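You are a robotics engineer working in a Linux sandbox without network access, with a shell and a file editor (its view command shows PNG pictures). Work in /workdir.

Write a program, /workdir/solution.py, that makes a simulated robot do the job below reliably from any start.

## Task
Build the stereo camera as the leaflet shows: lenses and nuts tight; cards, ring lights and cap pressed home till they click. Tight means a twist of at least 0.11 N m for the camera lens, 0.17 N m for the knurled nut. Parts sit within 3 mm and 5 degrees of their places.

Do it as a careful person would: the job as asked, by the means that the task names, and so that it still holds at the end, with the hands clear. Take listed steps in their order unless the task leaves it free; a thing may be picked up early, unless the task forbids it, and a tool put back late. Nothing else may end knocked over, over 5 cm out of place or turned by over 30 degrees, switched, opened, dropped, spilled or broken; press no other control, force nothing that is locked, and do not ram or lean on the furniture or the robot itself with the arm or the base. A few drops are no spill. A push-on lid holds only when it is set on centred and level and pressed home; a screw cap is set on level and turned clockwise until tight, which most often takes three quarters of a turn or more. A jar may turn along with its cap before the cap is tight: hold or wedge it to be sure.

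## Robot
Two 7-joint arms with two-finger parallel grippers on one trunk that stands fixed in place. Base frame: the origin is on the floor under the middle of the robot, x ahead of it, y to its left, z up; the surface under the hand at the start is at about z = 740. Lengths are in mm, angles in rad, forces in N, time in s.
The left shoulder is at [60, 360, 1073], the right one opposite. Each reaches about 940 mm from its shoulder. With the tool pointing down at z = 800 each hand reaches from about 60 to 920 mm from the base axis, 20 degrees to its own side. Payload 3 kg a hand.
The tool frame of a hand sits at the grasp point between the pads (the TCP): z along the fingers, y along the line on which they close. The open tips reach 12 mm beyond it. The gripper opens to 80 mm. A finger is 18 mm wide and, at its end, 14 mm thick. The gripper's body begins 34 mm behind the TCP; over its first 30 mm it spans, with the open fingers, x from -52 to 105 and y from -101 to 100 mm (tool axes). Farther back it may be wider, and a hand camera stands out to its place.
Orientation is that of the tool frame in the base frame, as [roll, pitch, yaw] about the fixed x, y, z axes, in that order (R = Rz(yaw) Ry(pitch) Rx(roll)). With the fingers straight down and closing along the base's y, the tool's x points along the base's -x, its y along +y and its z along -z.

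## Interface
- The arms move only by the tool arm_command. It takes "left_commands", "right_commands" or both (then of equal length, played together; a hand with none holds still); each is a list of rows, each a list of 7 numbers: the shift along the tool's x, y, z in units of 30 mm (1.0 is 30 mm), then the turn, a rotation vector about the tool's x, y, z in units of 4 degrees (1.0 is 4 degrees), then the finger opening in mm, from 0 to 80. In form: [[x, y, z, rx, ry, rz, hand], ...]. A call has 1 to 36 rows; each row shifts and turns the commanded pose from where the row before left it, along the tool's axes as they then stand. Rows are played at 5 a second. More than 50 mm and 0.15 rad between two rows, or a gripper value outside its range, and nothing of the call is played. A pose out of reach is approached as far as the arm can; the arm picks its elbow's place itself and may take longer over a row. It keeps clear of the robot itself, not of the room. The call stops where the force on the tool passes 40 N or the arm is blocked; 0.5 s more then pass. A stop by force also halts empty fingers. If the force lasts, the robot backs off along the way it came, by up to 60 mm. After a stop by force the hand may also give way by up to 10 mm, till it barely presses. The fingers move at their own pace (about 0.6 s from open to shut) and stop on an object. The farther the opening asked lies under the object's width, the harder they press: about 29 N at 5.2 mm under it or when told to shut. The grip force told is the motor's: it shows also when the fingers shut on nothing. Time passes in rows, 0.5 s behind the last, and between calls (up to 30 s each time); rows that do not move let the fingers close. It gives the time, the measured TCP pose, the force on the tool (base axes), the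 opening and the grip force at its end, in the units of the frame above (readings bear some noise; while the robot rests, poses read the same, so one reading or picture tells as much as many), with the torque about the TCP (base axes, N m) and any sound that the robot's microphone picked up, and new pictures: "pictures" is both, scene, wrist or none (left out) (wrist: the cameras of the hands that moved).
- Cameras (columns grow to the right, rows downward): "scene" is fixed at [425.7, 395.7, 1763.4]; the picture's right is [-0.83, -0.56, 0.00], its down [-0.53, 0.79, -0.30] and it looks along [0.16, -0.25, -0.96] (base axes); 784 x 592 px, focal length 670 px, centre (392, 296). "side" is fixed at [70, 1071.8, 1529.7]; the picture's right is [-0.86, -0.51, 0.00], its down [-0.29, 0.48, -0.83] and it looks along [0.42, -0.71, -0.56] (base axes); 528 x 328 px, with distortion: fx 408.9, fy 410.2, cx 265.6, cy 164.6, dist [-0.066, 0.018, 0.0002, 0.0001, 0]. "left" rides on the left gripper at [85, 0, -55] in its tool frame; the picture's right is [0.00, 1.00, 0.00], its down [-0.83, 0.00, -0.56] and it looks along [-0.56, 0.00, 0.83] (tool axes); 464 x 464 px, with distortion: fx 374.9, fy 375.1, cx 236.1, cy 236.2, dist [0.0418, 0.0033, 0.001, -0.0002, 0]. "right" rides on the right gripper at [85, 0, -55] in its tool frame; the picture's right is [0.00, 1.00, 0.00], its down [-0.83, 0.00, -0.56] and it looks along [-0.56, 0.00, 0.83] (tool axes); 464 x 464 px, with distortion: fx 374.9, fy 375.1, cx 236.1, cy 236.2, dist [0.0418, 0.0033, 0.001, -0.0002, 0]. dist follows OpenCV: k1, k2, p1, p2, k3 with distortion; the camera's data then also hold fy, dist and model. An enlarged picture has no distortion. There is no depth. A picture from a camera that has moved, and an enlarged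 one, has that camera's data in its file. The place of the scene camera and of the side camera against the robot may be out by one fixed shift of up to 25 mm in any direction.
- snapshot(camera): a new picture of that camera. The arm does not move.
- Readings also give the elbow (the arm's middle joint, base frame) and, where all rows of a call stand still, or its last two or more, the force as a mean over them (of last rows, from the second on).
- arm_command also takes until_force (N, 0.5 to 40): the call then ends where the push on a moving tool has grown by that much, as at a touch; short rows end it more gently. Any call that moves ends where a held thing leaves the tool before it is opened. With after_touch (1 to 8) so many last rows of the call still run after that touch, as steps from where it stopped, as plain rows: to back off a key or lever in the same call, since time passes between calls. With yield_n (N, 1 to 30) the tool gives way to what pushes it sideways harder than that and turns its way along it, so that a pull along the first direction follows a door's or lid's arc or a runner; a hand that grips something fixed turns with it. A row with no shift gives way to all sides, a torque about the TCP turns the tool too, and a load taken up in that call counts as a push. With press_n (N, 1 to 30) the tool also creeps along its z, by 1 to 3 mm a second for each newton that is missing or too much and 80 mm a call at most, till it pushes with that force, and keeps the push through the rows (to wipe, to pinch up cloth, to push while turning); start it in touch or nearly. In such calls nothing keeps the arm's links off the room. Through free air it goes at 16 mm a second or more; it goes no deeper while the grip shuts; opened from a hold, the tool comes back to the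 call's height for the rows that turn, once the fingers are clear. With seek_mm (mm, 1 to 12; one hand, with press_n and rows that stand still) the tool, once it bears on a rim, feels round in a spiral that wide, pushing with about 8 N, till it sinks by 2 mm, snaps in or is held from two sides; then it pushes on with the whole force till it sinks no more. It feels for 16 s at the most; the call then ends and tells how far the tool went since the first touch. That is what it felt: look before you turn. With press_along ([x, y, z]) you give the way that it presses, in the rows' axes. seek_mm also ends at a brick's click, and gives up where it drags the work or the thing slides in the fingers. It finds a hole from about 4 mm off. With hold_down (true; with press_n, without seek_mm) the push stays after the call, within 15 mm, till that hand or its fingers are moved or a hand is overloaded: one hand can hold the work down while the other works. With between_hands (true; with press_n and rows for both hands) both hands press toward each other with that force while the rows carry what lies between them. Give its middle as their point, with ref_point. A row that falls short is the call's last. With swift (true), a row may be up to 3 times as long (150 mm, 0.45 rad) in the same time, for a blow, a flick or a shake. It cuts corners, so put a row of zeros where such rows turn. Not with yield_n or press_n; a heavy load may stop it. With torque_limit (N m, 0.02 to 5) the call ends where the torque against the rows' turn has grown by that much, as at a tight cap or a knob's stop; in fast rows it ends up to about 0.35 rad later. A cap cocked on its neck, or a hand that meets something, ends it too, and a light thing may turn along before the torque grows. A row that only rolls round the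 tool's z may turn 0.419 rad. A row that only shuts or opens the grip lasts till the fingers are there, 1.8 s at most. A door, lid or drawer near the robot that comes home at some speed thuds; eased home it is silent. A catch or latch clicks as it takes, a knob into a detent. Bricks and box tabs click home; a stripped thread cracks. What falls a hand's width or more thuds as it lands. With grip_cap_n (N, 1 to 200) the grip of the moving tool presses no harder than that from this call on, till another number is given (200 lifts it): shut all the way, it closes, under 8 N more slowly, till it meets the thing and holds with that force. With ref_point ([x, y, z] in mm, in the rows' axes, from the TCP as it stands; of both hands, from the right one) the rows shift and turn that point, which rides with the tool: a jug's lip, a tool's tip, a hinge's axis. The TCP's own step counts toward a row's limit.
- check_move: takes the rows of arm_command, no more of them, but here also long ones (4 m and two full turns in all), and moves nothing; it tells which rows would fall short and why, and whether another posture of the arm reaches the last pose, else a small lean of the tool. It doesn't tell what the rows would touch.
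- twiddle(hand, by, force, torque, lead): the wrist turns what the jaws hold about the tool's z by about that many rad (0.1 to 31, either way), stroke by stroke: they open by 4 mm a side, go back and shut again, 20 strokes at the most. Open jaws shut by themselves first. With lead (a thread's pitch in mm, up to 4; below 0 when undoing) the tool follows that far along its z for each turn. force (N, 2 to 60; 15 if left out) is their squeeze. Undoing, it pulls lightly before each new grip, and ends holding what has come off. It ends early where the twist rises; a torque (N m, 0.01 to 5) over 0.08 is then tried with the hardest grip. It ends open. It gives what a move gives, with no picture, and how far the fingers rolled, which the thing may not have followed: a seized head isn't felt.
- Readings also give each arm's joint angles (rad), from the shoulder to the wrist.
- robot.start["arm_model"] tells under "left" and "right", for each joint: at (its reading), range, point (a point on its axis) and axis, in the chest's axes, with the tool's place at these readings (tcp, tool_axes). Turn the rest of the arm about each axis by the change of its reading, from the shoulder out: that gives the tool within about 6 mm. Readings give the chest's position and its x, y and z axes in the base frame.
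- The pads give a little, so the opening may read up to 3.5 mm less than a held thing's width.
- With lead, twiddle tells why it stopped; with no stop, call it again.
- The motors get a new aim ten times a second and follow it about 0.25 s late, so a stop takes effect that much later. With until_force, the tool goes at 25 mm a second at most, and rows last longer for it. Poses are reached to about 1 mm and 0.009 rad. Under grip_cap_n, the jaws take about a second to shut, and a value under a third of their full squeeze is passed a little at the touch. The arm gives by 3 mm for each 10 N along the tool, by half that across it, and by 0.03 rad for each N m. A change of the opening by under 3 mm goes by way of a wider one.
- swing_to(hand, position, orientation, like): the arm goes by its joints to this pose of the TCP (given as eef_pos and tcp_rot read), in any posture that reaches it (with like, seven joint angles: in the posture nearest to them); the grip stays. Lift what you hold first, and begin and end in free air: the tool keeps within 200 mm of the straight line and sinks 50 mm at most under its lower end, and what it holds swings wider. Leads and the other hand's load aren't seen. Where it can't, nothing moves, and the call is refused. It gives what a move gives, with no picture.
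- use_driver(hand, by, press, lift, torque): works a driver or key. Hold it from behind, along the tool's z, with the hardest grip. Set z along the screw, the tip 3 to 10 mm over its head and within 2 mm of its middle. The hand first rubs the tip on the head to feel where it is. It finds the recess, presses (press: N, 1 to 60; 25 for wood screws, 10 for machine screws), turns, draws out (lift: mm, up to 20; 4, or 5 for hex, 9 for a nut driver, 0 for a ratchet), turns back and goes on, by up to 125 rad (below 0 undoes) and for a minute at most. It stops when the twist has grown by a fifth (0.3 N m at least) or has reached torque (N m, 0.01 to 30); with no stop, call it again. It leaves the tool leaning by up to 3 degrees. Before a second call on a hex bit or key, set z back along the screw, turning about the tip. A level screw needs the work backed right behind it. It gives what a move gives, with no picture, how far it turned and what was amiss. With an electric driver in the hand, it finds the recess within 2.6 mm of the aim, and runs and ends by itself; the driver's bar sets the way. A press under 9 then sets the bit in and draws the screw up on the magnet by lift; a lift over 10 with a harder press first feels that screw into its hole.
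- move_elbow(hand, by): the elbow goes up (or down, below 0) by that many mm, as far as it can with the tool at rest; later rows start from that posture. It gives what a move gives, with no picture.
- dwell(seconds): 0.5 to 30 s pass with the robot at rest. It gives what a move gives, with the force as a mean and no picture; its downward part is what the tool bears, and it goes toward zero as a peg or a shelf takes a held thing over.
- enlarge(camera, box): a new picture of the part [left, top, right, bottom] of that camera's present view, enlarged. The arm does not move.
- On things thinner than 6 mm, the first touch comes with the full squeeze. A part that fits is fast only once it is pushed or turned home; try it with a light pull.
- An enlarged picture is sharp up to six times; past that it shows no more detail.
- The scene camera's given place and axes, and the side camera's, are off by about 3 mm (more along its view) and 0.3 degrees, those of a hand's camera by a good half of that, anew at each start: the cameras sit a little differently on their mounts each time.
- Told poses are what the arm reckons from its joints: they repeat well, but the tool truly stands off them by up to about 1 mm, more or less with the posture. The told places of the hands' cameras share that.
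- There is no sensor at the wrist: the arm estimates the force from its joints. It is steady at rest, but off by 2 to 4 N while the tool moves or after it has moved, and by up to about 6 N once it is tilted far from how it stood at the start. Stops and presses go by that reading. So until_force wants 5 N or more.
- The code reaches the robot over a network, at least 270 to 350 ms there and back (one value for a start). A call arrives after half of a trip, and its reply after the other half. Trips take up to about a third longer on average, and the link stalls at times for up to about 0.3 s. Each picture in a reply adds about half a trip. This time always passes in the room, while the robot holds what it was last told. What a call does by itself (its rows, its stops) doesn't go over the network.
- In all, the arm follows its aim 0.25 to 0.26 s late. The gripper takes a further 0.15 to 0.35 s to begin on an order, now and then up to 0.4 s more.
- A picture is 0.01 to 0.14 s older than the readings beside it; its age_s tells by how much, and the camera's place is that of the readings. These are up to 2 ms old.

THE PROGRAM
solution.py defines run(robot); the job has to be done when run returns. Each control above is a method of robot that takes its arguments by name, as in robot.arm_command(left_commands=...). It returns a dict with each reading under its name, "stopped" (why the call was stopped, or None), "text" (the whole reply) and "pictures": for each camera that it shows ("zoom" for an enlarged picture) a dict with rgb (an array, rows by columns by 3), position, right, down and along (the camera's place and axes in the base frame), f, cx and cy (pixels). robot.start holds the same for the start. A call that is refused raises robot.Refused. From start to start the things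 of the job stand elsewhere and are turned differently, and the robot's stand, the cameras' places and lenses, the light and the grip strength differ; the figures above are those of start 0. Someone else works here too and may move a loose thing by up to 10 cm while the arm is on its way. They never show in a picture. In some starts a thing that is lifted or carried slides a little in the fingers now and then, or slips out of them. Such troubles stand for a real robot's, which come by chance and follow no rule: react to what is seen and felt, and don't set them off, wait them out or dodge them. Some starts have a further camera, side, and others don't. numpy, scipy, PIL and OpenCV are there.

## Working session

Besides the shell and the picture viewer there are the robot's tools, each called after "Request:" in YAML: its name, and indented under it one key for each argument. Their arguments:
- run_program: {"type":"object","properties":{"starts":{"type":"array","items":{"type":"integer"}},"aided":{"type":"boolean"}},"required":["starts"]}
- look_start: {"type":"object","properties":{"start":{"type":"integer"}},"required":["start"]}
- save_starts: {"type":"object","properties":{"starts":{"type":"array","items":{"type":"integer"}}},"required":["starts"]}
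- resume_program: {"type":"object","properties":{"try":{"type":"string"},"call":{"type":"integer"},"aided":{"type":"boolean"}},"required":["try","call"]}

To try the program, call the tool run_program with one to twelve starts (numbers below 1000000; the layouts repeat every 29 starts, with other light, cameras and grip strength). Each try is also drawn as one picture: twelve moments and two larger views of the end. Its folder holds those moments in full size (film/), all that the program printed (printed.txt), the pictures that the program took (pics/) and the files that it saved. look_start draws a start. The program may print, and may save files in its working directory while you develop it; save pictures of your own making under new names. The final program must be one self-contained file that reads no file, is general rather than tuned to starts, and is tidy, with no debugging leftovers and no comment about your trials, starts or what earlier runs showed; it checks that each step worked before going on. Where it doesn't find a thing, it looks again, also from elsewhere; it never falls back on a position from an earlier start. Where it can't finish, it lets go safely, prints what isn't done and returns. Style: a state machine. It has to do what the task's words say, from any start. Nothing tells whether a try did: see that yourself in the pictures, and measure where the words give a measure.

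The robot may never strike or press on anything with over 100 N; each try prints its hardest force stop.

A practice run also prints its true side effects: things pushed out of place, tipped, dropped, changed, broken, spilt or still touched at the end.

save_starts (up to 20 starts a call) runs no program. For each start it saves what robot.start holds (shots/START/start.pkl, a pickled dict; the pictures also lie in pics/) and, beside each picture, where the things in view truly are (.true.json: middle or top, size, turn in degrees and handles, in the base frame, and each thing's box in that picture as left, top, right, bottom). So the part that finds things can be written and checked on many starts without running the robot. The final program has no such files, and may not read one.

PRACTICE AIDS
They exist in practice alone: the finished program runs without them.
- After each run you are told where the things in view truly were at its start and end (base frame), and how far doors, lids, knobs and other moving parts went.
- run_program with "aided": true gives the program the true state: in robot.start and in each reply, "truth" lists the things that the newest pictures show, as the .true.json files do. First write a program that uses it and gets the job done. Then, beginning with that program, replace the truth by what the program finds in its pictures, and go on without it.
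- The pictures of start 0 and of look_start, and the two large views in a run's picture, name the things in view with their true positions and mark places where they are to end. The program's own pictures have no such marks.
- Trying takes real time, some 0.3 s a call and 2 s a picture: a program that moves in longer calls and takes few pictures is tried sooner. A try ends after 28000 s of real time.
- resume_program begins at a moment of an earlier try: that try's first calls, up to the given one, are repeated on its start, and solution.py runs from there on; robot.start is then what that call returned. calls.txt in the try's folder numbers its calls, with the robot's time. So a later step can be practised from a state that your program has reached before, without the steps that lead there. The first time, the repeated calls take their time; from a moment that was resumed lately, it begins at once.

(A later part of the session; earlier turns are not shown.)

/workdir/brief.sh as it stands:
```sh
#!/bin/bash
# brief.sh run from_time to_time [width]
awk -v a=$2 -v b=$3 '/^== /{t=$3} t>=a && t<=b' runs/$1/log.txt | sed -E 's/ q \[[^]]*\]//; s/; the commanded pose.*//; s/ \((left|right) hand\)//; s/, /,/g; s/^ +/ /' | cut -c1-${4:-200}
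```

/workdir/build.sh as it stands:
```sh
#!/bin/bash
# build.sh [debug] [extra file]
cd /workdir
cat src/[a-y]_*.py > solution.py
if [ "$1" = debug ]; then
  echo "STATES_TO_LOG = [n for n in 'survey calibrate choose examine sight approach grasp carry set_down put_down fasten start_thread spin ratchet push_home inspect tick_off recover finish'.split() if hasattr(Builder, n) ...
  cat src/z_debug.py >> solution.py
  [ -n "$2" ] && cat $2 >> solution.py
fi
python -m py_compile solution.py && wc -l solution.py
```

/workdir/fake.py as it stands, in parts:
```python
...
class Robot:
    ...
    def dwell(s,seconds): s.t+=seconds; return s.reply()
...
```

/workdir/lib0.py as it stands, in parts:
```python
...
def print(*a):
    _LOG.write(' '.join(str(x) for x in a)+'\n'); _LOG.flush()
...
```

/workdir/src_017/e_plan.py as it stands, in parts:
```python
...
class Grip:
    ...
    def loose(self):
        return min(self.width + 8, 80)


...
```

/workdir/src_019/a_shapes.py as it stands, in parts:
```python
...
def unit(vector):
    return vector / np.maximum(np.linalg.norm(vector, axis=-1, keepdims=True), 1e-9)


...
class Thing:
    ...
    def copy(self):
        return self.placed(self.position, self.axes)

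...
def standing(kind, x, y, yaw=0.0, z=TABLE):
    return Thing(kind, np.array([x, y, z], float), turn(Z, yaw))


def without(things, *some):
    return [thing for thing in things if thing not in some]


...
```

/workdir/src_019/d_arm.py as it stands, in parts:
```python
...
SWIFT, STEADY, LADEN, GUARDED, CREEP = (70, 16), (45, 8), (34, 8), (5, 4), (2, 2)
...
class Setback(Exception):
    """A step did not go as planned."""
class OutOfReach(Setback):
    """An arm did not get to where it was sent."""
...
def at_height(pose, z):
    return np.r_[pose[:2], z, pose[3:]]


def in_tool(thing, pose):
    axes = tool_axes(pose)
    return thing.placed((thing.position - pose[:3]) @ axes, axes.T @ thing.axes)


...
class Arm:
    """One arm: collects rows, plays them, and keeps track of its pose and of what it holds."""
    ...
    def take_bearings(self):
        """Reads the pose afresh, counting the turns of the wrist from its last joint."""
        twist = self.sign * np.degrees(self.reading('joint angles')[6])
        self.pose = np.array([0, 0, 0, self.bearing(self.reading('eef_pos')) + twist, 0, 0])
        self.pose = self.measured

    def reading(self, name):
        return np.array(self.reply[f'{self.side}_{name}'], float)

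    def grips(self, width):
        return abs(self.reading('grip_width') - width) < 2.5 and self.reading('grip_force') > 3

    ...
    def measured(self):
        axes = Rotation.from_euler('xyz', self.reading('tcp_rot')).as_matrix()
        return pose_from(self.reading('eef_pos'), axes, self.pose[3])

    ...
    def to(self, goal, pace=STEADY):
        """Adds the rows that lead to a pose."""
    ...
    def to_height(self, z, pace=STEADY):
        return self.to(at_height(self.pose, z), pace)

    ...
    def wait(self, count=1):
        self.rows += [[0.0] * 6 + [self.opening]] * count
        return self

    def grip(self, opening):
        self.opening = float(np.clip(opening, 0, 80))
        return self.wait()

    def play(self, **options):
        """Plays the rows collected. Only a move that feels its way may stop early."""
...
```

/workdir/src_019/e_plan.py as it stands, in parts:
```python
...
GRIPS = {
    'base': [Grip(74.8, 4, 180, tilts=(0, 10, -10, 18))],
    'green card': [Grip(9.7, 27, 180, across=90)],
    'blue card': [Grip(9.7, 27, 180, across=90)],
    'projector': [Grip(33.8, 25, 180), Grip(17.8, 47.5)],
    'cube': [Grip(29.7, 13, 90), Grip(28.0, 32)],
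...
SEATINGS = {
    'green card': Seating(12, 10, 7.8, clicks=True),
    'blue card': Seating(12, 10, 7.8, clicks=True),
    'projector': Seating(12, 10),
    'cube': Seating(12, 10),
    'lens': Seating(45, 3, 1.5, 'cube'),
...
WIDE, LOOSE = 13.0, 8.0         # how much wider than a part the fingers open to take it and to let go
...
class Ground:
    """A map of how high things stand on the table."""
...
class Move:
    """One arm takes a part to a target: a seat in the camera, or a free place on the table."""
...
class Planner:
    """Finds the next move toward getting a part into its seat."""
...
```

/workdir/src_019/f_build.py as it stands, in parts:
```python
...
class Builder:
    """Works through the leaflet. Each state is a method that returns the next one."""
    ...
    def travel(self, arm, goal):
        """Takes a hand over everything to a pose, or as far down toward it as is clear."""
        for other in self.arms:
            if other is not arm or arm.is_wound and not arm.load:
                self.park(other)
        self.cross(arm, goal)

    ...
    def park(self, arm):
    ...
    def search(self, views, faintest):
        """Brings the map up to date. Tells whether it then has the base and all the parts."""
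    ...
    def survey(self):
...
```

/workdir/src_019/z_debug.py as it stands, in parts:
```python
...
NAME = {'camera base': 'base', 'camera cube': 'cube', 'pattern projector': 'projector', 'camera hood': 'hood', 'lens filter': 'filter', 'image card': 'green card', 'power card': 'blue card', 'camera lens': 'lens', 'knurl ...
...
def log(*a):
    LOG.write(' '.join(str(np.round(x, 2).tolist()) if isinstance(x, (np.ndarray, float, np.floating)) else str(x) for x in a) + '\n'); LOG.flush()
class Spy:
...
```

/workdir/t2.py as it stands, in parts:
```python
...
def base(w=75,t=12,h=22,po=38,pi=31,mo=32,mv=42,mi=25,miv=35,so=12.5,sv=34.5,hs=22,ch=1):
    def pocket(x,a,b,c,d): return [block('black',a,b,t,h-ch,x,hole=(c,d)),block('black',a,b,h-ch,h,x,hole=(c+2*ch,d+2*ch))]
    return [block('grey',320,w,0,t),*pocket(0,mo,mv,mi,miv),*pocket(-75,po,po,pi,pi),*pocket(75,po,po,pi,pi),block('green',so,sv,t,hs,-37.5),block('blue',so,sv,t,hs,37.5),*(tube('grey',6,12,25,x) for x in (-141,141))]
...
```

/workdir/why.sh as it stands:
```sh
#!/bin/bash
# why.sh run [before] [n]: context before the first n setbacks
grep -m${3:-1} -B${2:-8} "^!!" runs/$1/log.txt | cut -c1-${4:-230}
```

```bash
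cd /workdir && ./brief.sh 019_start9 60 135 230 | head -70
```

```text
== recover 84.3 0
== carry 84.3 0
 . 41 86.7 l 8  [727.1,142.2,866.0] F [0.6,-0.2,-10.4] Tz 0.09 w 8.7 34.5 
 . 42 87.9 l 2  [726.5,141.0,869.7] F [0.5,0.0,-10.9] Tz 0.15 w 8.7 35.0 
 look 14 [726.5,141.0,869.7,2.1,-0.23,0.21]
 fit measure_load green card 1 score 0.50 n 59 moved [-0.01,0.27,-0.0] [0.0,-0.0,-0.03] at [726.69,142.13,830.7] 91.9 truth [724.0,143.0,838.0] yaw -88.0 tilt 3 foot 813.0
 fit measure_load green card 1 score 0.55 n 67 moved [-0.83,0.31,-3.72] [0.0,0.04,-0.05] at [725.87,142.18,826.98] 91.9 truth [724.0,143.0,838.0] yaw -88.0 tilt 3 foot 813.0
 fit locate_assembly base 1 score 0.05 n 514 moved [-6.7,-9.03,0.0] [0.0,0.0,0.3] at [720.53,93.36,739.75] -88.3 truth [724.0,109.0,800.0] yaw -88.0 tilt 18 foot 740.0
 fit locate_assembly base 1 score 0.05 n 514 moved [0.06,-0.38,0.15] [0.0,0.0,0.04] at [720.59,92.97,739.9] -88.3 truth [724.0,109.0,800.0] yaw -88.0 tilt 18 foot 740.0
!! carry Setback the base is not where it was 
== recover 87.9 0
 STALE
== carry 87.9 0
 . 44 90.5 l 5  [726.6,139.2,871.3] F [1.8,-0.4,-9.6] Tz 0.05 w 9.0 34.3 
 look 15 [726.6,139.2,871.3,1.58,-0.23,-0.09]
 fit measure_load green card 1 score 0.41 n 59 moved [0.0,0.07,-0.0] [0.0,-0.0,-0.05] at [726.81,140.2,832.29] 91.3 truth [724.0,142.0,839.0] yaw -88.0 tilt 4 foot 815.0
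 fit measure_load green card 1 score 0.40 n 61 moved [0.27,0.08,-0.62] [0.01,-0.34,-0.06] at [727.07,140.21,831.68] 91.3 truth [724.0,142.0,839.0] yaw -88.0 tilt 4 foot 815.0
 fit locate_assembly base 1 score 0.07 n 543 moved [2.61,-2.32,0.0] [0.0,0.0,-0.12] at [729.83,100.06,739.75] -88.7 truth [724.0,109.0,801.0] yaw -88.0 tilt 18 foot 740.0
 fit locate_assembly base 1 score 0.07 n 543 moved [0.02,-0.03,0.08] [0.0,0.0,-0.01] at [729.85,100.03,739.83] -88.8 truth [724.0,109.0,801.0] yaw -88.0 tilt 18 foot 740.0
!! carry Setback the base is not where it was 
== recover 90.5 0
 STALE
== carry 90.5 0
 . 46 94.7 l 13  [777.4,409.4,870.7] F [-0.9,0.3,-1.0] Tz 0.07 w 9.0 33.4 ['heard: pop']
 look 16 [777.4,409.4,870.7,0.21,-0.11,-0.21]
 fit measure_load green card 1 score 0.41 n 59 moved [-0.06,0.61,-0.0] [0.0,-0.0,-0.1] at [777.49,410.93,831.69] 89.9 truth [774.0,412.0,839.0] yaw -90.0 tilt 4 foot 814.0
 fit measure_load green card 1 score 0.44 n 72 moved [-8.22,0.94,-8.54] [-0.0,2.02,-0.16] at [769.33,411.26,823.15] 89.8 truth [774.0,412.0,839.0] yaw -90.0 tilt 4 foot 814.0
 STALE
== set_down 94.7 0
 . 48 97.0 l 4  [776.3,407.6,812.1] F [-0.1,1.0,-1.4] Tz 0.08 w 9.0 33.8 
 . 49 98.4 l 3 {'until': 9} [776.8,407.6,801.4] F [2.7,-1.2,1.3] Tz 0.0 w 9.0 34.1 
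 . 50 100.1 l 12 {'until': 6} [776.9,407.6,801.3] F [0.3,0.8,0.6] Tz 0.09 w 8.7 34.6 ["stopped in row 4: force
 . 51 102.1 l 12 {'until': 12} [776.8,407.6,801.3] F [2.4,1.3,-1.8] Tz 0.01 w 8.7 33.7 ["stopped in row 6: force
!! set_down Setback the green card does not go in 
== recover 102.1 0
 STALE
== carry 102.1 0
 . 52 104.5 l 8  [775.6,409.4,870.7] F [0.1,-0.9,-2.3] Tz 0.03 w 8.7 33.1 
 look 17 [775.6,409.4,870.7,0.09,0.4,-0.02]
 fit measure_load green card 1 score 0.56 n 59 moved [-0.05,-0.72,0.0] [-0.0,0.0,0.12] at [775.29,410.33,831.69] 89.9 truth [772.0,411.0,839.0] yaw -90.0 tilt 2 foot 814.0
 fit measure_load green card 1 score 0.56 n 59 moved [-0.92,-0.72,0.2] [-0.0,0.3,0.12] at [774.42,410.33,831.89] 89.9 truth [772.0,411.0,839.0] yaw -90.0 tilt 2 foot 814.0
 STALE
== set_down 104.5 0
 . 54 106.8 l 4  [775.8,408.5,811.6] F [0.5,0.7,-2.2] Tz 0.06 w 8.7 33.7 
 . 55 108.2 l 3 {'until': 9} [776.7,408.6,801.1] F [5.3,-0.5,1.5] Tz 0.0 w 8.7 33.9 
 . 56 109.9 l 12 {'until': 6} [776.9,408.3,801.3] F [4.7,0.5,-1.4] Tz -0.02 w 8.7 34.2 ["stopped in row 4: force
 . 57 111.9 l 12 {'until': 12} [776.8,408.1,801.1] F [4.8,1.2,-2.9] Tz 0.06 w 8.7 34.3 ["stopped in row 5: force
!! set_down Setback the green card does not go in 
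== recover 111.9 0
 STALE
== carry 111.9 0
 . 58 114.3 l 8  [774.8,409.4,871.1] F [1.8,1.0,-1.1] Tz -0.01 w 8.7 34.5 
 look 18 [774.8,409.4,871.1,-0.09,0.63,-0.09]
 fit measure_load green card 1 score 0.58 n 59 moved [-0.06,-0.21,0.0] [-0.0,0.0,0.03] at [774.28,410.08,832.1] 89.7 truth [772.0,411.0,839.0] yaw -90.0 tilt 1 foot 815.0
 fit measure_load green card 1 score 0.83 n 72 moved [-5.35,-0.15,-11.47] [-0.0,1.08,0.02] at [768.99,410.13,820.63] 89.7 truth [772.0,411.0,839.0] yaw -90.0 tilt 1 foot 815.0
 STALE
== set_down 114.3 0
 . 60 116.4 l 3  [779.6,409.0,823.5] F [0.1,-1.2,0.9] Tz 0.11 w 8.7 33.7 
 . 61 117.8 l 3 {'until': 9} [779.2,409.1,810.9] F [0.5,-1.1,-1.3] Tz 0.1 w 8.7 34.5 
 . 62 119.8 l 12 {'until': 6} [780.9,407.9,808.8] F [-0.3,-0.1,-1.5] Tz 0.02 w 8.7 34.1 ["stopped in row 6: force
 . 63 121.8 l 10 {'until': 12} [781.1,408.2,808.7] F [0.5,-0.9,-0.8] Tz 0.02 w 8.7 33.7 ["stopped in row 6: force
!! set_down Setback the green card does not go in 
== recover 121.8 0
 STALE
== carry 121.8 0
 . 64 124.2 l 8  [776.6,409.1,882.3] F [0.9,-0.6,-1.2] Tz -0.03 w 8.7 33.9 
 look 19 [776.6,409.1,882.3,-0.09,0.0,-0.09]
 fit measure_load green card 1 score 0.80 n 72 moved [0.01,0.01,-0.04] [-0.0,0.0,0.0] at [771.35,409.84,831.72] 89.7 truth [774.0,410.0,850.0] yaw -90.0 tilt 1 foot 826.0
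 fit measure_load green card 1 score 0.93 n 76 moved [3.7,0.0,-5.89] [0.0,-0.98,-0.0] at [775.04,409.83,825.88] 89.7 truth [774.0,410.0,850.0] yaw -90.0 tilt 1 foot 826.0
 STALE
```

```bash
cd /workdir && ./brief.sh 019_start13 165 200 230 | head -40; ls runs/019_start13/film
```

```text
== fasten 166.6 3
== inspect 166.6 3
 . 92 169.7 l 9  [567.1,109.2,844.1] F [-1.2,-0.4,1.7] Tz -0.03 w 37.8 0.1 
 look 25 [567.1,109.2,844.1,-72.69,0.11,0.03]
 fit locate_assembly base 4 score 0.97 n 542 moved [-0.15,0.18,0.0] [0.0,0.0,0.01] at [589.55,37.11,740.13] -72.8 truth [589.0,37.0,752.0] yaw -73.0 tilt 0 foot 740.0
 fit locate_assembly base 4 score 0.97 n 542 moved [0.01,-0.05,-0.08] [0.0,0.0,-0.0] at [589.56,37.06,740.06] -72.8 truth [589.0,37.0,752.0] yaw -73.0 tilt 0 foot 740.0
 fit inspect cube 1 score 0.97 n 255 moved [-0.17,-0.05,0.58] [0.0,0.0,0.0] at [567.24,108.66,752.63] -72.8 truth [566.0,109.0,771.0] yaw -73.0 tilt 0 foot 752.0
== tick_off 169.7 3
== choose 169.7 4
 plan left cube step 29.7 [821.2,270.46,765.0,-10.04,0.0,0.0] -> [611.71,-34.6,777.06,-72.82,0.0,0.0] cost 2.73 cpu 0.04
== approach 169.7 4
 . 94 172.8 l 6  [821.3,271.2,843.1] F [0.7,-0.4,1.3] Tz -0.17 w 42.6 0.0 
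 look 26 [821.3,271.2,843.1,-9.77,-0.23,-0.03]
 fit approach cube 1 score 0.95 n 298 moved [-1.32,2.93,0.0] [0.0,0.0,-0.26] at [819.88,273.39,740.0] -10.3 truth [819.0,274.0,759.0] yaw -100.0 tilt 0 foot 740.0
== grasp 172.8 4
 . 97 175.2 l 3  [819.9,274.4,798.2] F [0.5,-1.4,1.5] Tz -0.14 w 42.6 0.1 
 . 98 177.4 l 7 {'until': 10} [819.7,274.2,764.1] F [0.8,-0.8,1.4] Tz 0.05 w 42.6 0.2 
 . 99 179.5 l 2 {'grip_': 200} [819.7,274.2,764.2] F [1.0,-1.2,2.0] Tz 0.04 w 29.6 31.0 
== carry 179.5 4
 . 100 182.5 l 20  [756.3,177.5,865.4] F [0.5,-1.9,1.2] Tz -0.09 w 0.0 24.2 ['heard: thud','stopped in row 11: the held thing left the tool
!! carry Setback the cube has left the fingers 
== recover 182.5 4
 . 101 184.1 l 3  [757.3,181.5,864.3] F [-0.3,-0.3,0.8] Tz -0.02 w 8.0 0.0 
 . 102 185.5 r 3  [418.3,-569.7,1040.7] F [0.1,0.7,0.6] Tz -0.01 w 80.0 0.0 
== survey 185.5 4
 . 103 187.7 l 6  [619.8,479.5,1150.1] F [-0.9,-2.0,0.5] Tz -0.05 w 8.0 0.0 
 look 27 [619.8,479.5,1150.1,0.33,19.94,0.3]
 . 105 190.2 l 5  [740.5,300.1,1099.3] F [0.6,0.0,1.5] Tz -0.04 w 8.0 0.0 
 look 28 [740.5,300.1,1099.3,0.38,0.11,0.09]
 . 107 192.4 l 4  [621.3,179.6,1150.3] F [0.2,-1.9,1.4] Tz -0.11 w 8.0 0.1 
 look 29 [621.3,179.6,1150.3,0.17,19.88,0.09]
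 . 109 195.3 l 8  [417.5,568.0,1040.0] F [0.8,-1.0,1.0] Tz -0.02 w 8.0 0.0 
 . 110 197.4 r 6  [620.0,-339.3,1149.1] F [-0.2,0.5,0.7] Tz 0.08 w 80.0 0.0 
 look 30 [620.0,-339.3,1149.1,-0.02,20.0,-0.19]
 . 112 199.7 r 5  [739.8,-160.2,1099.5] F [0.4,2.0,-0.3] Tz 0.01 w 80.0 0.2 
 look 31 [739.8,-160.2,1099.5,-0.03,0.11,-0.09]
 . 114 201.6 r 3  [620.0,-100.2,1149.4] F [0.1,2.0,1.3] Tz 0.06 w 80.0 0.1 
 look 32 [620.0,-100.2,1149.4,0.25,19.94,0.19]
 fit find_assembly base 5 score 0.90 n 811 moved [0.29,-0.2,0.0] [0.0,0.0,0.05] at [589.86,36.86,740.06] -72.8 truth [589.0,37.0,752.0] yaw -73.0 tilt 0 foot 740.0
 found [('base',590,37,-73),('hood',779,52,90),('ring ',544,-299,0),('ring ',715,-354,0),('filte',727,-140,0),('filte',556,-445,0),('cap',787,-147,0),('nut',576,239,0),('nut',645,281,0),('lens',600,-180,0),('lens',469,55,0),('cube
00_0s.png
01_19s.png
02_38s.png
03_55s.png
04_73s.png
05_90s.png
06_108s.png
07_131s.png
08_156s.png
09_188s.png
10_223s.png
11_261s.png
```

```bash
cd /workdir && ./brief.sh 019_start9 45 80 260 | tail -28
```

```text
== grasp 48.8 0
 . 31 51.2 l 3  [776.0,409.2,813.1] F [-0.7,0.4,1.1] Tz 0.12 w 22.8 0.0 
 . 32 53.2 l 6 {'until': 10} [776.8,409.1,784.2] F [0.6,-0.3,-1.6] Tz 0.12 w 22.8 0.0 
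 . 33 54.9 l 2 {'grip_': 200} [776.8,409.1,784.2] F [0.7,-0.6,-1.6] Tz 0.14 w 9.6 33.8 
== carry 54.9 0
 . 34 59.0 l 16  [725.8,140.0,870.9] F [1.1,1.6,-2.4] Tz 0.05 w 8.7 33.5 
 look 13 [725.8,140.0,870.9,1.12,0.0,-0.02]
 fit measure_load green card 1 score 0.61 n 59 moved [0.06,0.72,-0.0] [-0.0,0.0,-0.16] at [725.86,140.7,831.9] 91.0 truth [725.0,141.0,836.0] yaw -89.0 tilt 4 foot 810.0
 fit measure_load green card 1 score 0.58 n 57 moved [0.98,0.76,0.15] [0.0,0.07,-0.13] at [726.78,140.74,832.05] 91.0 truth [725.0,141.0,836.0] yaw -89.0 tilt 4 foot 810.0
 fit locate_assembly base 1 score 0.85 n 543 moved [-0.09,-0.0,0.0] [0.0,0.0,-0.05] at [727.1,102.4,740.0] -88.6 truth [727.0,103.0,752.0] yaw -89.0 tilt 0 foot 740.0
 fit locate_assembly base 1 score 0.86 n 543 moved [0.13,-0.01,-0.25] [0.0,0.0,0.0] at [727.23,102.39,739.75] -88.6 truth [727.0,103.0,752.0] yaw -89.0 tilt 0 foot 740.0
== set_down 59.0 0
 . 36 61.3 l 4  [726.0,139.1,819.0] F [-0.9,1.0,1.0] Tz 0.06 w 8.7 33.9 
 . 37 63.0 l 3 {'until': 9} [727.1,139.1,812.2] F [-0.4,1.3,-5.3] Tz 0.07 w 8.7 34.1 ["stopped in row 3: force
 . 38 64.7 l 14 {'until': 6} [727.0,138.6,812.2] F [-0.6,0.6,-1.6] Tz 0.02 w 8.7 34.0 ["stopped in row 4: force
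 . 39 66.9 l 15 {'until': 12} [727.2,138.6,810.2] F [-0.3,0.4,-0.7] Tz -0.03 w 8.7 33.9 ['heard: snap',"stopped in row 7: force
 . 40 84.3 l 3 {'press': 9,'seek_': 3} [727.2,139.5,807.8] F [-6.1,-0.7,8.6] Tz 0.05 w 8.7 33.7 ['the left tool went since the first touch: [0.3,0.6,-2.3]']
!! set_down Setback the green card does not go in 
```

```bash
cd /workdir && grep -E "^(!!|end|   (plan|identify|likeliest))" runs/019_start15/log.txt | cut -c1-170 | head -24; ./why.sh 019_start11 14 1 220
```

```text
   plan left green card step 9.7 [773.93, 257.41, 784.0, -1.36, 0.0, 0.0] -> [685.77, 38.96, 791.0, 1.79, 0.0, 0.0] cost 0.42 cpu 0.16
   plan left blue card step 9.7 [773.57, 316.86, 784.0, 1.13, 0.0, 0.0] -> [683.26, 113.82, 790.69, 1.83, 0.0, 0.0] cost 0.39 cpu 0.04
   plan left projector step 33.8 [650.97, 348.34, 777.0, -119.55, 0.0, 0.0] -> [684.03, 75.45, 788.96, -88.22, 0.0, 0.0] cost 0.31 cpu 0.04
   plan left cube step 29.7 [604.03, 177.67, 765.0, -69.72, 0.0, 0.0] -> [686.04, 0.83, 777.72, -88.23, 0.0, 0.0] cost 0.07 cpu 0.07
!! set_down Setback the cube has left the fingers 
   likeliest cube 6 merit 0.69 [684.0, 4.0, 781.49] truth [687.0, -8.0, 776.0] yaw 2.0 tilt 47 foot 752.0
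   identify cube sure 0.39 [685.44, -1.93, 767.71] lean 134 guess [684.0, 4.0, 781.49] truth [687.0, -8.0, 776.0] yaw 2.0 tilt 47 foot 752.0
!! examine Setback the cube is not where it was thought to be 
   likeliest cube 6 merit 0.28 [684.0, 4.0, 781.26] truth [687.0, -8.0, 776.0] yaw 2.0 tilt 47 foot 752.0
   likeliest cube 14 merit 0.20 [684.0, 4.0, 781.26] truth [687.0, -8.0, 776.0] yaw 2.0 tilt 47 foot 752.0
   identify cube sure 0.64 [685.86, -9.15, 776.5] lean 48 guess [684.0, 4.0, 781.26] truth [687.0, -8.0, 776.0] yaw 2.0 tilt 47 foot 752.0
   plan right cube tumble 29.4 [685.79, -6.84, 778.97, 92.04, -30.0, -0.21] -> [564.0, -72.0, 758.74, 92.04, 17.91, 0.0] cost 9.89 cpu 0.16
   identify cube sure 0.88 [563.81, -76.73, 758.8] lean 0 guess [564.1, -75.38, 758.8] truth [565.0, -77.0, 759.0] yaw 2.0 tilt 0 foot 740.0
   plan left cube step 29.7 [563.81, -76.73, 765.0, -88.16, 0.0, 0.0] -> [685.82, 0.52, 777.65, -88.26, 0.0, 0.0] cost 0.05 cpu 0.06
   plan left cube step 29.7 [844.75, 261.33, 766.38, 26.88, -10.0, 0.0] -> [681.45, 150.29, 778.87, -88.27, -10.0, 0.0] cost 1.45 cpu 0.04
!! set_down Setback the cube does not go in 
   plan right lens step 29.2 [620.31, -271.17, 772.5, 60.0, 0.0, 0.0] -> [685.96, 0.92, 818.04, 116.94, 0.0, 0.0] cost 0.16 cpu 0.13
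   plan left lens step 29.2 [548.69, 28.03, 772.5, -60.0, 0.0, 0.0] -> [680.44, 152.06, 818.11, -17.96, 0.0, 0.0] cost 0.22 cpu 0.08
   plan right hood relocate 20.0 [866.43, -54.81, 833.53, 30.83, -26.0, 0.0] -> [556.0, -104.0, 833.53, 30.83, -26.0, 0.0] cost 18.45 cpu 0.43
   plan left hood step 53.8 [555.91, -102.83, 805.0, -88.99, 0.0, 0.0] -> [683.56, 75.74, 817.13, -88.03, 0.0, 0.0] cost 0.06 cpu 0.04
   plan right nut step 24.2 [526.23, 91.59, 757.23, 50.0, -26.0, 0.0] -> [687.8, -64.99, 775.01, 129.91, -26.0, 0.0] cost 8.35 cpu 0.14
   plan left nut step 24.2 [721.52, 415.67, 757.23, -10.0, -26.0, 0.0] -> [685.03, 221.3, 774.14, -51.95, -26.0, 0.0] cost 8.39 cpu 0.06
!! ratchet Setback the nut does not get tight 
   identify nut sure 0.79 [679.36, 182.04, 767.89] lean 0 guess [680.36, 216.35, 764.72] truth [680.0, 183.0, 767.0] yaw -133.0 tilt 0 foot 759.0
   . 165 480.6 l 7 {'until': 6} [699.9, 423.6, 833.6] F [-0.4, -0.1, -1.8] Tz 0.03 w 20.7 29.9 q [-0.5, 0.6, 0.4, 2.1, 0.3, 0.1, -0.9] ["stopped in row 7 (left hand): force; the commanded pose now lies on the row's line,
== put_down 480.6 7
   . 166 483.3 l 7  [699.6, 423.7, 857.0] F [-2.5, 1.7, -2.3] Tz 0.07 w 27.9 0.1 q [-0.5, 0.5, 0.4, 2.1, 0.3, 0.2, -0.9] 
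== choose 483.3 7
   plan left hood step 53.8 [699.44, 423.66, 805.0, -84.65, 0.0, 0.0] -> [734.26, 40.28, 817.46, -90.25, 0.0, 0.0] cost 0.22 cpu 0.04
== sight 483.3 7
   . 167 485.7 l 7  [732.3, 40.3, 901.2] F [-1.7, 3.6, -0.1] Tz 0.11 w 27.9 0.1 q [0.2, 0.8, 0.3, 1.3, -0.3, 1.0, -1.0] 
   look 39 [732.3, 40.3, 901.2, -90.62, -0.29, 0.09]
      fit locate_assembly base 8 score 0.85 n 840 moved [-1.28, 2.08, 0.0] [0.0, 0.0, -0.05] at [732.98, 42.35, 740.46] -90.3 truth [734.0, 41.0, 752.0] yaw -90.0 tilt 0 foot 740.0
      fit locate_assembly base 8 score 0.85 n 840 moved [-0.0, 0.01, 0.01] [0.0, 0.0, -0.0] at [732.98, 42.37, 740.48] -90.3 truth [734.0, 41.0, 752.0] yaw -90.0 tilt 0 foot 740.0
== approach 485.7 7
   . 169 489.0 l 7  [700.1, 425.2, 894.3] F [-2.4, 0.8, -1.8] Tz 0.05 w 66.8 0.0 q [-0.4, 0.5, 0.3, 1.8, -0.2, 0.8, -1.5] 
   look 40 [700.1, 425.2, 894.3, -85.0, -0.29, 0.32]
      fit approach hood 1 score 0.16 n 234 moved [3.72, -0.76, 0.0] [0.0, 0.0, -3.1] at [703.16, 422.91, 740.0] 92.2 truth [704.0, 422.0, 782.0] yaw 85.0 tilt 0 foot 740.0
!! approach Setback the hood is not where it was thought to be 
```

```bash
cd /workdir && cat > slips.py <<'EOF'
import re, glob, sys, ast, numpy as np
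for f in sorted(glob.glob('runs/0[12]*/log.txt')):
    if '018' in f: continue
    L = open(f).read().split('\n'); plan = None
    for i, l in enumerate(L):
        if l.startswith('   plan'): plan = l
        if l.startswith('!!') and 'left the fingers' in l:
            m = [x for x in L[i-3:i] if x.startswith('   . ')][-1]
            pos = re.search(r'\[([-\d., ]+)\]', m).group(1)
            kind = re.search(r'the (.*) has left', l).group(1)
            nxt = next((x for x in L[i:i+120] if x.startswith(('   identify '+kind, '   likeliest '+kind)) and 'truth' in x), '')
            t = re.search(r'truth (\[.*?\]).*tilt (\d+)', nxt)
            p = np.array(ast.literal_eval('['+pos+']'))
            pl = re.findall(r'\[([-\d., ]+)\]', plan)
            a, b = [np.array(ast.literal_eval('['+x+']')) for x in pl[:2]]
            row = re.search(r'row (\d+)', m); n = m.split()[4]
            d = np.array(ast.literal_eval(t.group(1))) if t else None
            print(f[5:-8], l.split()[1], kind, 'pick', a[[0,1,3,4]].round(), 'to', b[:2].round(), 'at', p.round(), 'row', row and row.group(1), '/', n, 'landed', d, t and t.group(2), 'off', None if d is None else (d-p)[:2].round())
EOF
python slips.py | sed 's/  */ /g'
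cat > slides.py <<'EOF'
import re, glob, ast, numpy as np
for f in sorted(glob.glob('runs/01[79]*/log.txt')):
    L = open(f).read().split('\n')
    for i, l in enumerate(L):
        if 'fit measure_load' in l and 'fit measure_load' not in L[i-1] and 'truth' in l:
            mv = np.array(ast.literal_eval(re.search(r'moved (\[.*?\])', l).group(1)))
            at = np.array(ast.literal_eval(re.search(r' at (\[.*?\])', l).group(1))) - mv
            t = np.array(ast.literal_eval(re.search(r'truth (\[.*?\])', l).group(1)))
            foot = float(l.split()[-1]); tilt = int(re.search(r'tilt (\d+)', l).group(1))
            if abs(foot - at[2]) > 2.5 or tilt > 2:
                print(f[5:-8], ' '.join(l.split()[2:4]), re.search(r'score \S+', l).group(0), re.search(r'score \S+', L[i+1]).group(0) if 'score' in L[i+1] else '', 'dz %.1f' % (foot - at[2]), 'tilt', tilt, 'dxy', (t-at)[:2].round(), 'second', re.search(r'moved (\[.*?\] \[.*?\])', L[i+1]).group(1) if 'moved' in L[i+1] else '')
EOF
python slides.py
```

```text
015_start11 set_down blue card pick [823. 369. 2. 0.] to [732. 4.] at [733. 4. 786.] row None / 17 landed None None off None
017_start1 carry projector pick [541. 667. -27. 0.] to [578. 222.] at [580. 221. 867.] row 13 / 13 landed None None off None
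017_start1 carry cube pick [739. 366. -85. 0.] to [582. 147.] at [627. 210. 857.] row 10 / 10 landed None None off None
017_start12 carry projector pick [787. 508. 32. 0.] to [602. 145.] at [673. 280. 871.] row 11 / 13 landed None None off None
017_start8 carry blue card pick [724. 320. 1. -10.] to [ 611. -181.] at [ 614. -168. 874.] row 14 / 14 landed None None off None
017_start9 carry green card pick [777. 410. 4. 0.] to [726. 140.] at [726. 139. 872.] row None / 10 landed None None off None
017_start9 carry lens pick [580. 184. -60. 0.] to [726. 178.] at [724. 178. 864.] row 9 / 9 landed None None off None
019_start1 carry cube pick [536. 566. -47. 0.] to [574. 297.] at [574. 297. 857.] row None / 16 landed [570. 342. 773.] 66 off [-4. 45.]
019_start1 carry cube pick [570. 340. -88. -34.] to [596. 472.] at [575. 361. 854.] row 8 / 17 landed [574. 343. 774.] 66 off [ -1. -18.]
019_start1 carry cube pick [573. 341. -84. -34.] to [596. 472.] at [596. 473. 849.] row None / 18 landed [650. 387. 755.] 90 off [ 54. -86.]
019_start1 carry nut pick [697. 583. 0. -26.] to [570. 363.] at [693. 581. 854.] row 8 / 15 landed [692. 585. 748.] 0 off [-1. 4.]
019_start13 carry cube pick [821. 270. -10. 0.] to [612. -35.] at [756. 178. 865.] row 11 / 20 landed [1070. 391. 755.] 90 off [314. 214.]
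019_start15 set_down cube pick [604. 178. -70. 0.] to [686. 1.] at [687. 0. 808.] row 1 / 3 landed [687. -8. 776.] 47 off [ 0. -8.]
019_start3 carry lens pick [ 545. -133. 69. 0.] to [582. 122.] at [553. -82. 864.] row 9 / 15 landed [ 591. -161. 755.] 180 off [ 38. -80.]
019_start3 carry lens pick [ 590. -162. 52. -34.] to [ 590. -162.] at [ 590. -161. 787.] row 14 / 18 landed [ 578. -174. 755.] 180 off [-12. -13.]
019_start8 carry cube pick [623. 347. -17. 0.] to [620. -68.] at [620. -48. 857.] row 20 / 20 landed [625. 85. 759.] 0 off [ 5. 133.]
019_start9 carry green card pick [777. 410. 0. 0.] to [725. 157.] at [736. 205. 871.] row 26 / 30 landed [850. 416. 745.] 90 off [114. 211.]
019_start9 carry green card pick [843. 399. 68. -22.] to [725. 170.] at [838. 390. 878.] row 9 / 22 landed [933. 348. 745.] 90 off [ 95. -42.]
019_start9 carry cube pick [636. 236. -98. 0.] to [727. 44.] at [643. 219. 855.] row 8 / 14 landed [638. 240. 759.] 0 off [-5. 21.]
017_start9 green card score 0.54 score 0.72 dz -4.3 tilt 109 dxy [1. 0.] second [-2.28, 0.67, -5.19] [0.02, -1.13, -0.12]
019_start11 hood 1 score 0.43 score 0.90 dz -2.8 tilt 0 dxy [ 1. -2.] second [-1.01, -0.89, -3.32] [0.25, -0.0, 0.24]
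019_start15 cube 1 score 0.06 score 0.91 dz -17.5 tilt 0 dxy [ 1. -6.] second [0.34, -8.35, -17.1] [1.7, 0.05, 0.08]
019_start9 green card score 0.61 score 0.58 dz -21.9 tilt 4 dxy [-1.  1.] second [0.98, 0.76, 0.15] [0.0, 0.07, -0.13]
019_start9 green card score 0.50 score 0.55 dz -17.7 tilt 3 dxy [-3.  1.] second [-0.83, 0.31, -3.72] [0.0, 0.04, -0.05]
019_start9 green card score 0.41 score 0.40 dz -17.3 tilt 4 dxy [-3.  2.] second [0.27, 0.08, -0.62] [0.01, -0.34, -0.06]
019_start9 green card score 0.41 score 0.44 dz -17.7 tilt 4 dxy [-4.  2.] second [-8.22, 0.94, -8.54] [-0.0, 2.02, -0.16]
019_start9 green card score 0.56 score 0.56 dz -17.7 tilt 2 dxy [-3. -0.] second [-0.92, -0.72, 0.2] [-0.0, 0.3, 0.12]
019_start9 green card score 0.58 score 0.83 dz -17.1 tilt 1 dxy [-2.  1.] second [-5.35, -0.15, -11.47] [-0.0, 1.08, 0.02]
019_start9 green card score 0.80 score 0.93 dz -5.8 tilt 1 dxy [3. 0.] second [3.7, 0.0, -5.89] [0.0, -0.98, -0.0]
```

```bash
cd /workdir && sed -n '97,102p' runs/019_start13/calls.txt | cut -c1-400; cat runs/019_start13/printed.txt | head
```

```text
97 175.2 s arm_command
98 177.4 s arm_command
99 179.5 s arm_command
100 182.5 s arm_command
101 184.1 s arm_command
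102 185.5 s arm_command
Setback: the cube has left the fingers
Setback: there is no way to fetch a cube
Setback: there is no way to fetch a cube
Setback: there is no way to fetch a cube
Not done: cube
Not done: lens
Not done: lens
Not done: hood
Not done: nut
Not done: nut
```

```bash
cd /workdir && cat > exp_slip.py <<'EOF'

GRIP_TO = 0
def run(robot):
    """development only: the same carry with another squeeze"""
    r = Spy(robot); st = dict(robot.start); st.setdefault('chest position', [0.2, 0, 1072.7]); r.start = st
    arm = Arm(r, 'left'); arm.opening = 42.6; arm.pose = np.array([819.88, 273.39, 765, -10.3, 0, 0])
    arm.grip(GRIP_TO).wait().play(grip_cap_n=200)
    arm.to_height(779, (7, 2)).to_height(865, LADEN).wait()
    for p in np.linspace(arm.pose, [611.7, -34.6, 865, -72.8, 0, 0], 12)[1:]: arm.to(p, (48, 8.1))
    try: arm.wait().play()
    except Setback as e: log(e)
    r.dwell(seconds=2)
    log([(t['name'], t['centre'], t['tilt']) for t in r.snapshot(camera='scene').get('truth', []) if 'cube' in t['name']])
EOF
./build.sh debug exp_slip.py
```

```text
2292 solution.py
```

Request:
resume_program:
  try: "019_start13"
  call: 98
  aided: true

```text
start 13: the program ran to its end; ended at 185 s after 4 calls; force stops 0; side effects: none; picture: runs/022_start13/film.png
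truly, at the start (base frame, mm): camera base middle [588.0, 37.0, 752.0], turned -73.0 degrees; camera cube middle [533.0, 345.0, 759.0], turned -87.0 degrees; camera cube middle [819.0, 274.0, 759.0], turned -100.0 degrees; pattern projector middle [714.0, 124.0, 771.0], turned -157.0 degrees; camera hood middle [776.0, 54.0, 782.0], turned -90.0 degrees; lens filter middle [726.0, -139.0, 747.0], turned 22.0 degrees; lens filter middle [556.0, -443.0, 747.0], turned 48.0 degrees; image card middle [725.0, 310.0, 769.0], turned -90.0 degrees; power card middle [725.0, 370.0, 769.0], turned -90.0 degrees; camera lens middle [468.0, 58.0, 755.0], turned 142.0 degrees; camera lens middle [600.0, -178.0, 755.0], turned 15.0 degrees; knurled nut middle [643.0, 283.0, 748.0], turned -122.0 degrees; ring light middle [543.0, -297.0, 749.0], turned -143.0 degrees; knurled nut middle [574.0, 242.0, 748.0], turned 130.0 degrees; ring light middle [715.0, -352.0, 749.0], turned -94.0 degrees; projector cap middle [786.0, -146.0, 747.0], turned 147.0 degrees
truly, at the end (base frame, mm): camera base middle [589.0, 37.0, 752.0], turned -73.0 degrees; camera cube middle [566.0, 109.0, 771.0], turned -73.0 degrees; camera cube middle [820.0, 274.0, 759.0], turned -100.0 degrees; pattern projector middle [589.0, 37.0, 783.0], turned 107.0 degrees; camera hood middle [776.0, 54.0, 782.0], turned -90.0 degrees; lens filter middle [726.0, -139.0, 747.0], turned 22.0 degrees; lens filter middle [556.0, -443.0, 747.0], turned 48.0 degrees; image card middle [578.0, 73.0, 776.0], turned 108.0 degrees; power card middle [600.0, 1.0, 776.0], turned 107.0 degrees; camera lens middle [468.0, 58.0, 755.0], turned 142.0 degrees; camera lens middle [600.0, -178.0, 755.0], turned 15.0 degrees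; knurled nut middle [643.0, 283.0, 748.0], turned -122.0 degrees; ring light middle [543.0, -297.0, 749.0], turned -143.0 degrees; knurled nut middle [574.0, 242.0, 748.0], turned 130.0 degrees; ring light middle [715.0, -352.0, 749.0], turned -94.0 degrees; projector cap middle [786.0, -146.0, 747.0], turned 147.0 degrees
```

```bash
cd /workdir && cut -c1-300 runs/022_start13/log.txt; cat runs/022_start13/calls.txt | tail -5
```

```text
   . 1 179.0 l 2 {'grip_': 200} [820.0, 274.2, 764.3] F [1.2, -1.5, 1.4] Tz 0.03 w 29.6 31.0 q [0.1, 1.1, -0.0, 1.1, 0.1, 0.9, -0.1] 
   . 2 182.0 l 18  [755.8, 177.2, 865.4] F [-0.4, -2.7, 2.2] Tz -0.04 w 0.0 24.5 q [0.2, 0.8, 0.0, 1.5, -0.0, 0.9, -0.2] ['heard: thud', 'stopped in row 11 (left hand): the held thing left the tool; the commanded pose is now the measured one']
the left arm was stopped in row 11 (left hand): the held thing left the tool
[('camera cube', [566.0, 109.0, 771.0], 0), ('camera cube', [820.0, 274.0, 759.0], 0)]
98 177.4 s arm_command
99 179.0 s arm_command
100 182.0 s arm_command
101 184.8 s dwell
102 185.1 s snapshot
```

```bash
cd /workdir && cat > exp_slip.py <<'EOF'

def run(robot):
    """development only: how far does a part fly that slips out, for three squeezes?"""
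    r = Spy(robot); b = Builder(r); b.survey(); random = np.random.default_rng(int(abs(b.base.position[1]) * 10))
    def truth():
        for arm in b.arms: b.park(arm)
        T = r.snapshot(camera='scene').get('truth') or []
        b.loose, b.usable = [t for t in b.loose if 'card' in t.kind or t.kind == 'hood'], []
        for t in T:
            kind = NAME.get(t['name'])
            if kind in SEATINGS and 'card' not in kind and kind != 'hood' and t['foot_top_z'][0] > 735:
                thing = standing(kind, *t['centre'][:2], t['yaw']); b.loose.append(thing)
                if (t['tilt'] < 2 or t['tilt'] > 178 and kind in ('cube', 'filter', 'cap', 'ring light')) and t['foot_top_z'][0] < 741.5: b.usable.append(thing)
        return T
    truth(); part = None
    for n in range(64):
        if part is None or n % 6 == 0:
            options = []
            planner = Planner(b.arms, b.loose, without(b.scene, *b.loose), b.tabletop, [])
            for thing in b.usable:
                for arm in b.arms:
                    for cost, pose in planner.holds(arm, GRIPS[thing.kind][0], thing, Ground(without(b.scene, thing)), 'pick').values():
                        if cost < 1.5 and abs(pose[4]) < 11: options.append((cost + 3 * (thing is part) + random.random() * 2 - (thing.kind in ('cube', 'lens', 'projector')), thing, arm, pose))
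            if not options: break
            _, part, arm, pose = min(options, key=lambda o: o[0]); width = GRIPS[part.kind][0].width
            b.move = Move(arm, width, part, pose, part, pose, 0)
            arm.opening = width + WIDE; b.travel(arm, at_height(pose, pose[2] + 60))
            arm.to(at_height(pose, pose[2] + 20)).to(pose, (8, 4)).wait()
        under = (width, 5.2, 2.6)[random.integers(3)]
        try:
            arm.grip(width - under).wait().play(grip_cap_n=200); force = float(arm.reading('grip_force'))
            if not arm.grips(width): raise OutOfReach('missed')
            arm.load = in_tool(part, pose); rest = b.loose; b.loose = without(b.loose, part)
            arm.to_height(pose[2] + 14, (7, 2)).to_height(pose[2] + 95, LADEN).wait()
            top = arm.pose.copy(); side = top + np.r_[unit(np.array([600, 100 * arm.sign]) - top[:2] + [1, 1]) * 100, 0, 0, 0, 0]
            arm.to(side, (48, 8)).wait().to(top, (48, 8)).wait(3).play()
            if not arm.grips(width): raise Setback('gone')
            arm.to_height(pose[2] + 28, (25, 2)).play()
            arm.to_height(pose[2] - 1, (5, 2)).play(until_force=7); slid = arm.measured[2] - pose[2]
            arm.load = None; b.loose = rest
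            arm.grip(width + WIDE).wait(2).to(pose, (8, 4)).wait().play()
            log('R held', part.kind, '%.1f' % min(under, 9), force, 'slid', slid)
        except Setback as e:
            arm.rows = []; arm.load = None; arm.take_bearings(); at = arm.pose.copy()
            others = [t.position[:2] for t in b.loose if t.kind == part.kind and t is not part]
            arm.grip(width + WIDE).to_height(900).play(); T = truth()
            c = [t for t in T if NAME.get(t['name']) == part.kind and all(np.linalg.norm(o - t['centre'][:2]) > 3 for o in others)]
            log('R lost', part.kind, '%.1f' % min(under, 9), force, 'n', n, str(e)[-12:].replace(' ', '_'), 'hand', (at - pose)[:3].round(), [(round(float(np.linalg.norm(t['centre'][:2] - pose[:2]))), t['tilt']) for t in c])
            part = None
EOF
./build.sh debug exp_slip.py
```

```text
2328 solution.py
```

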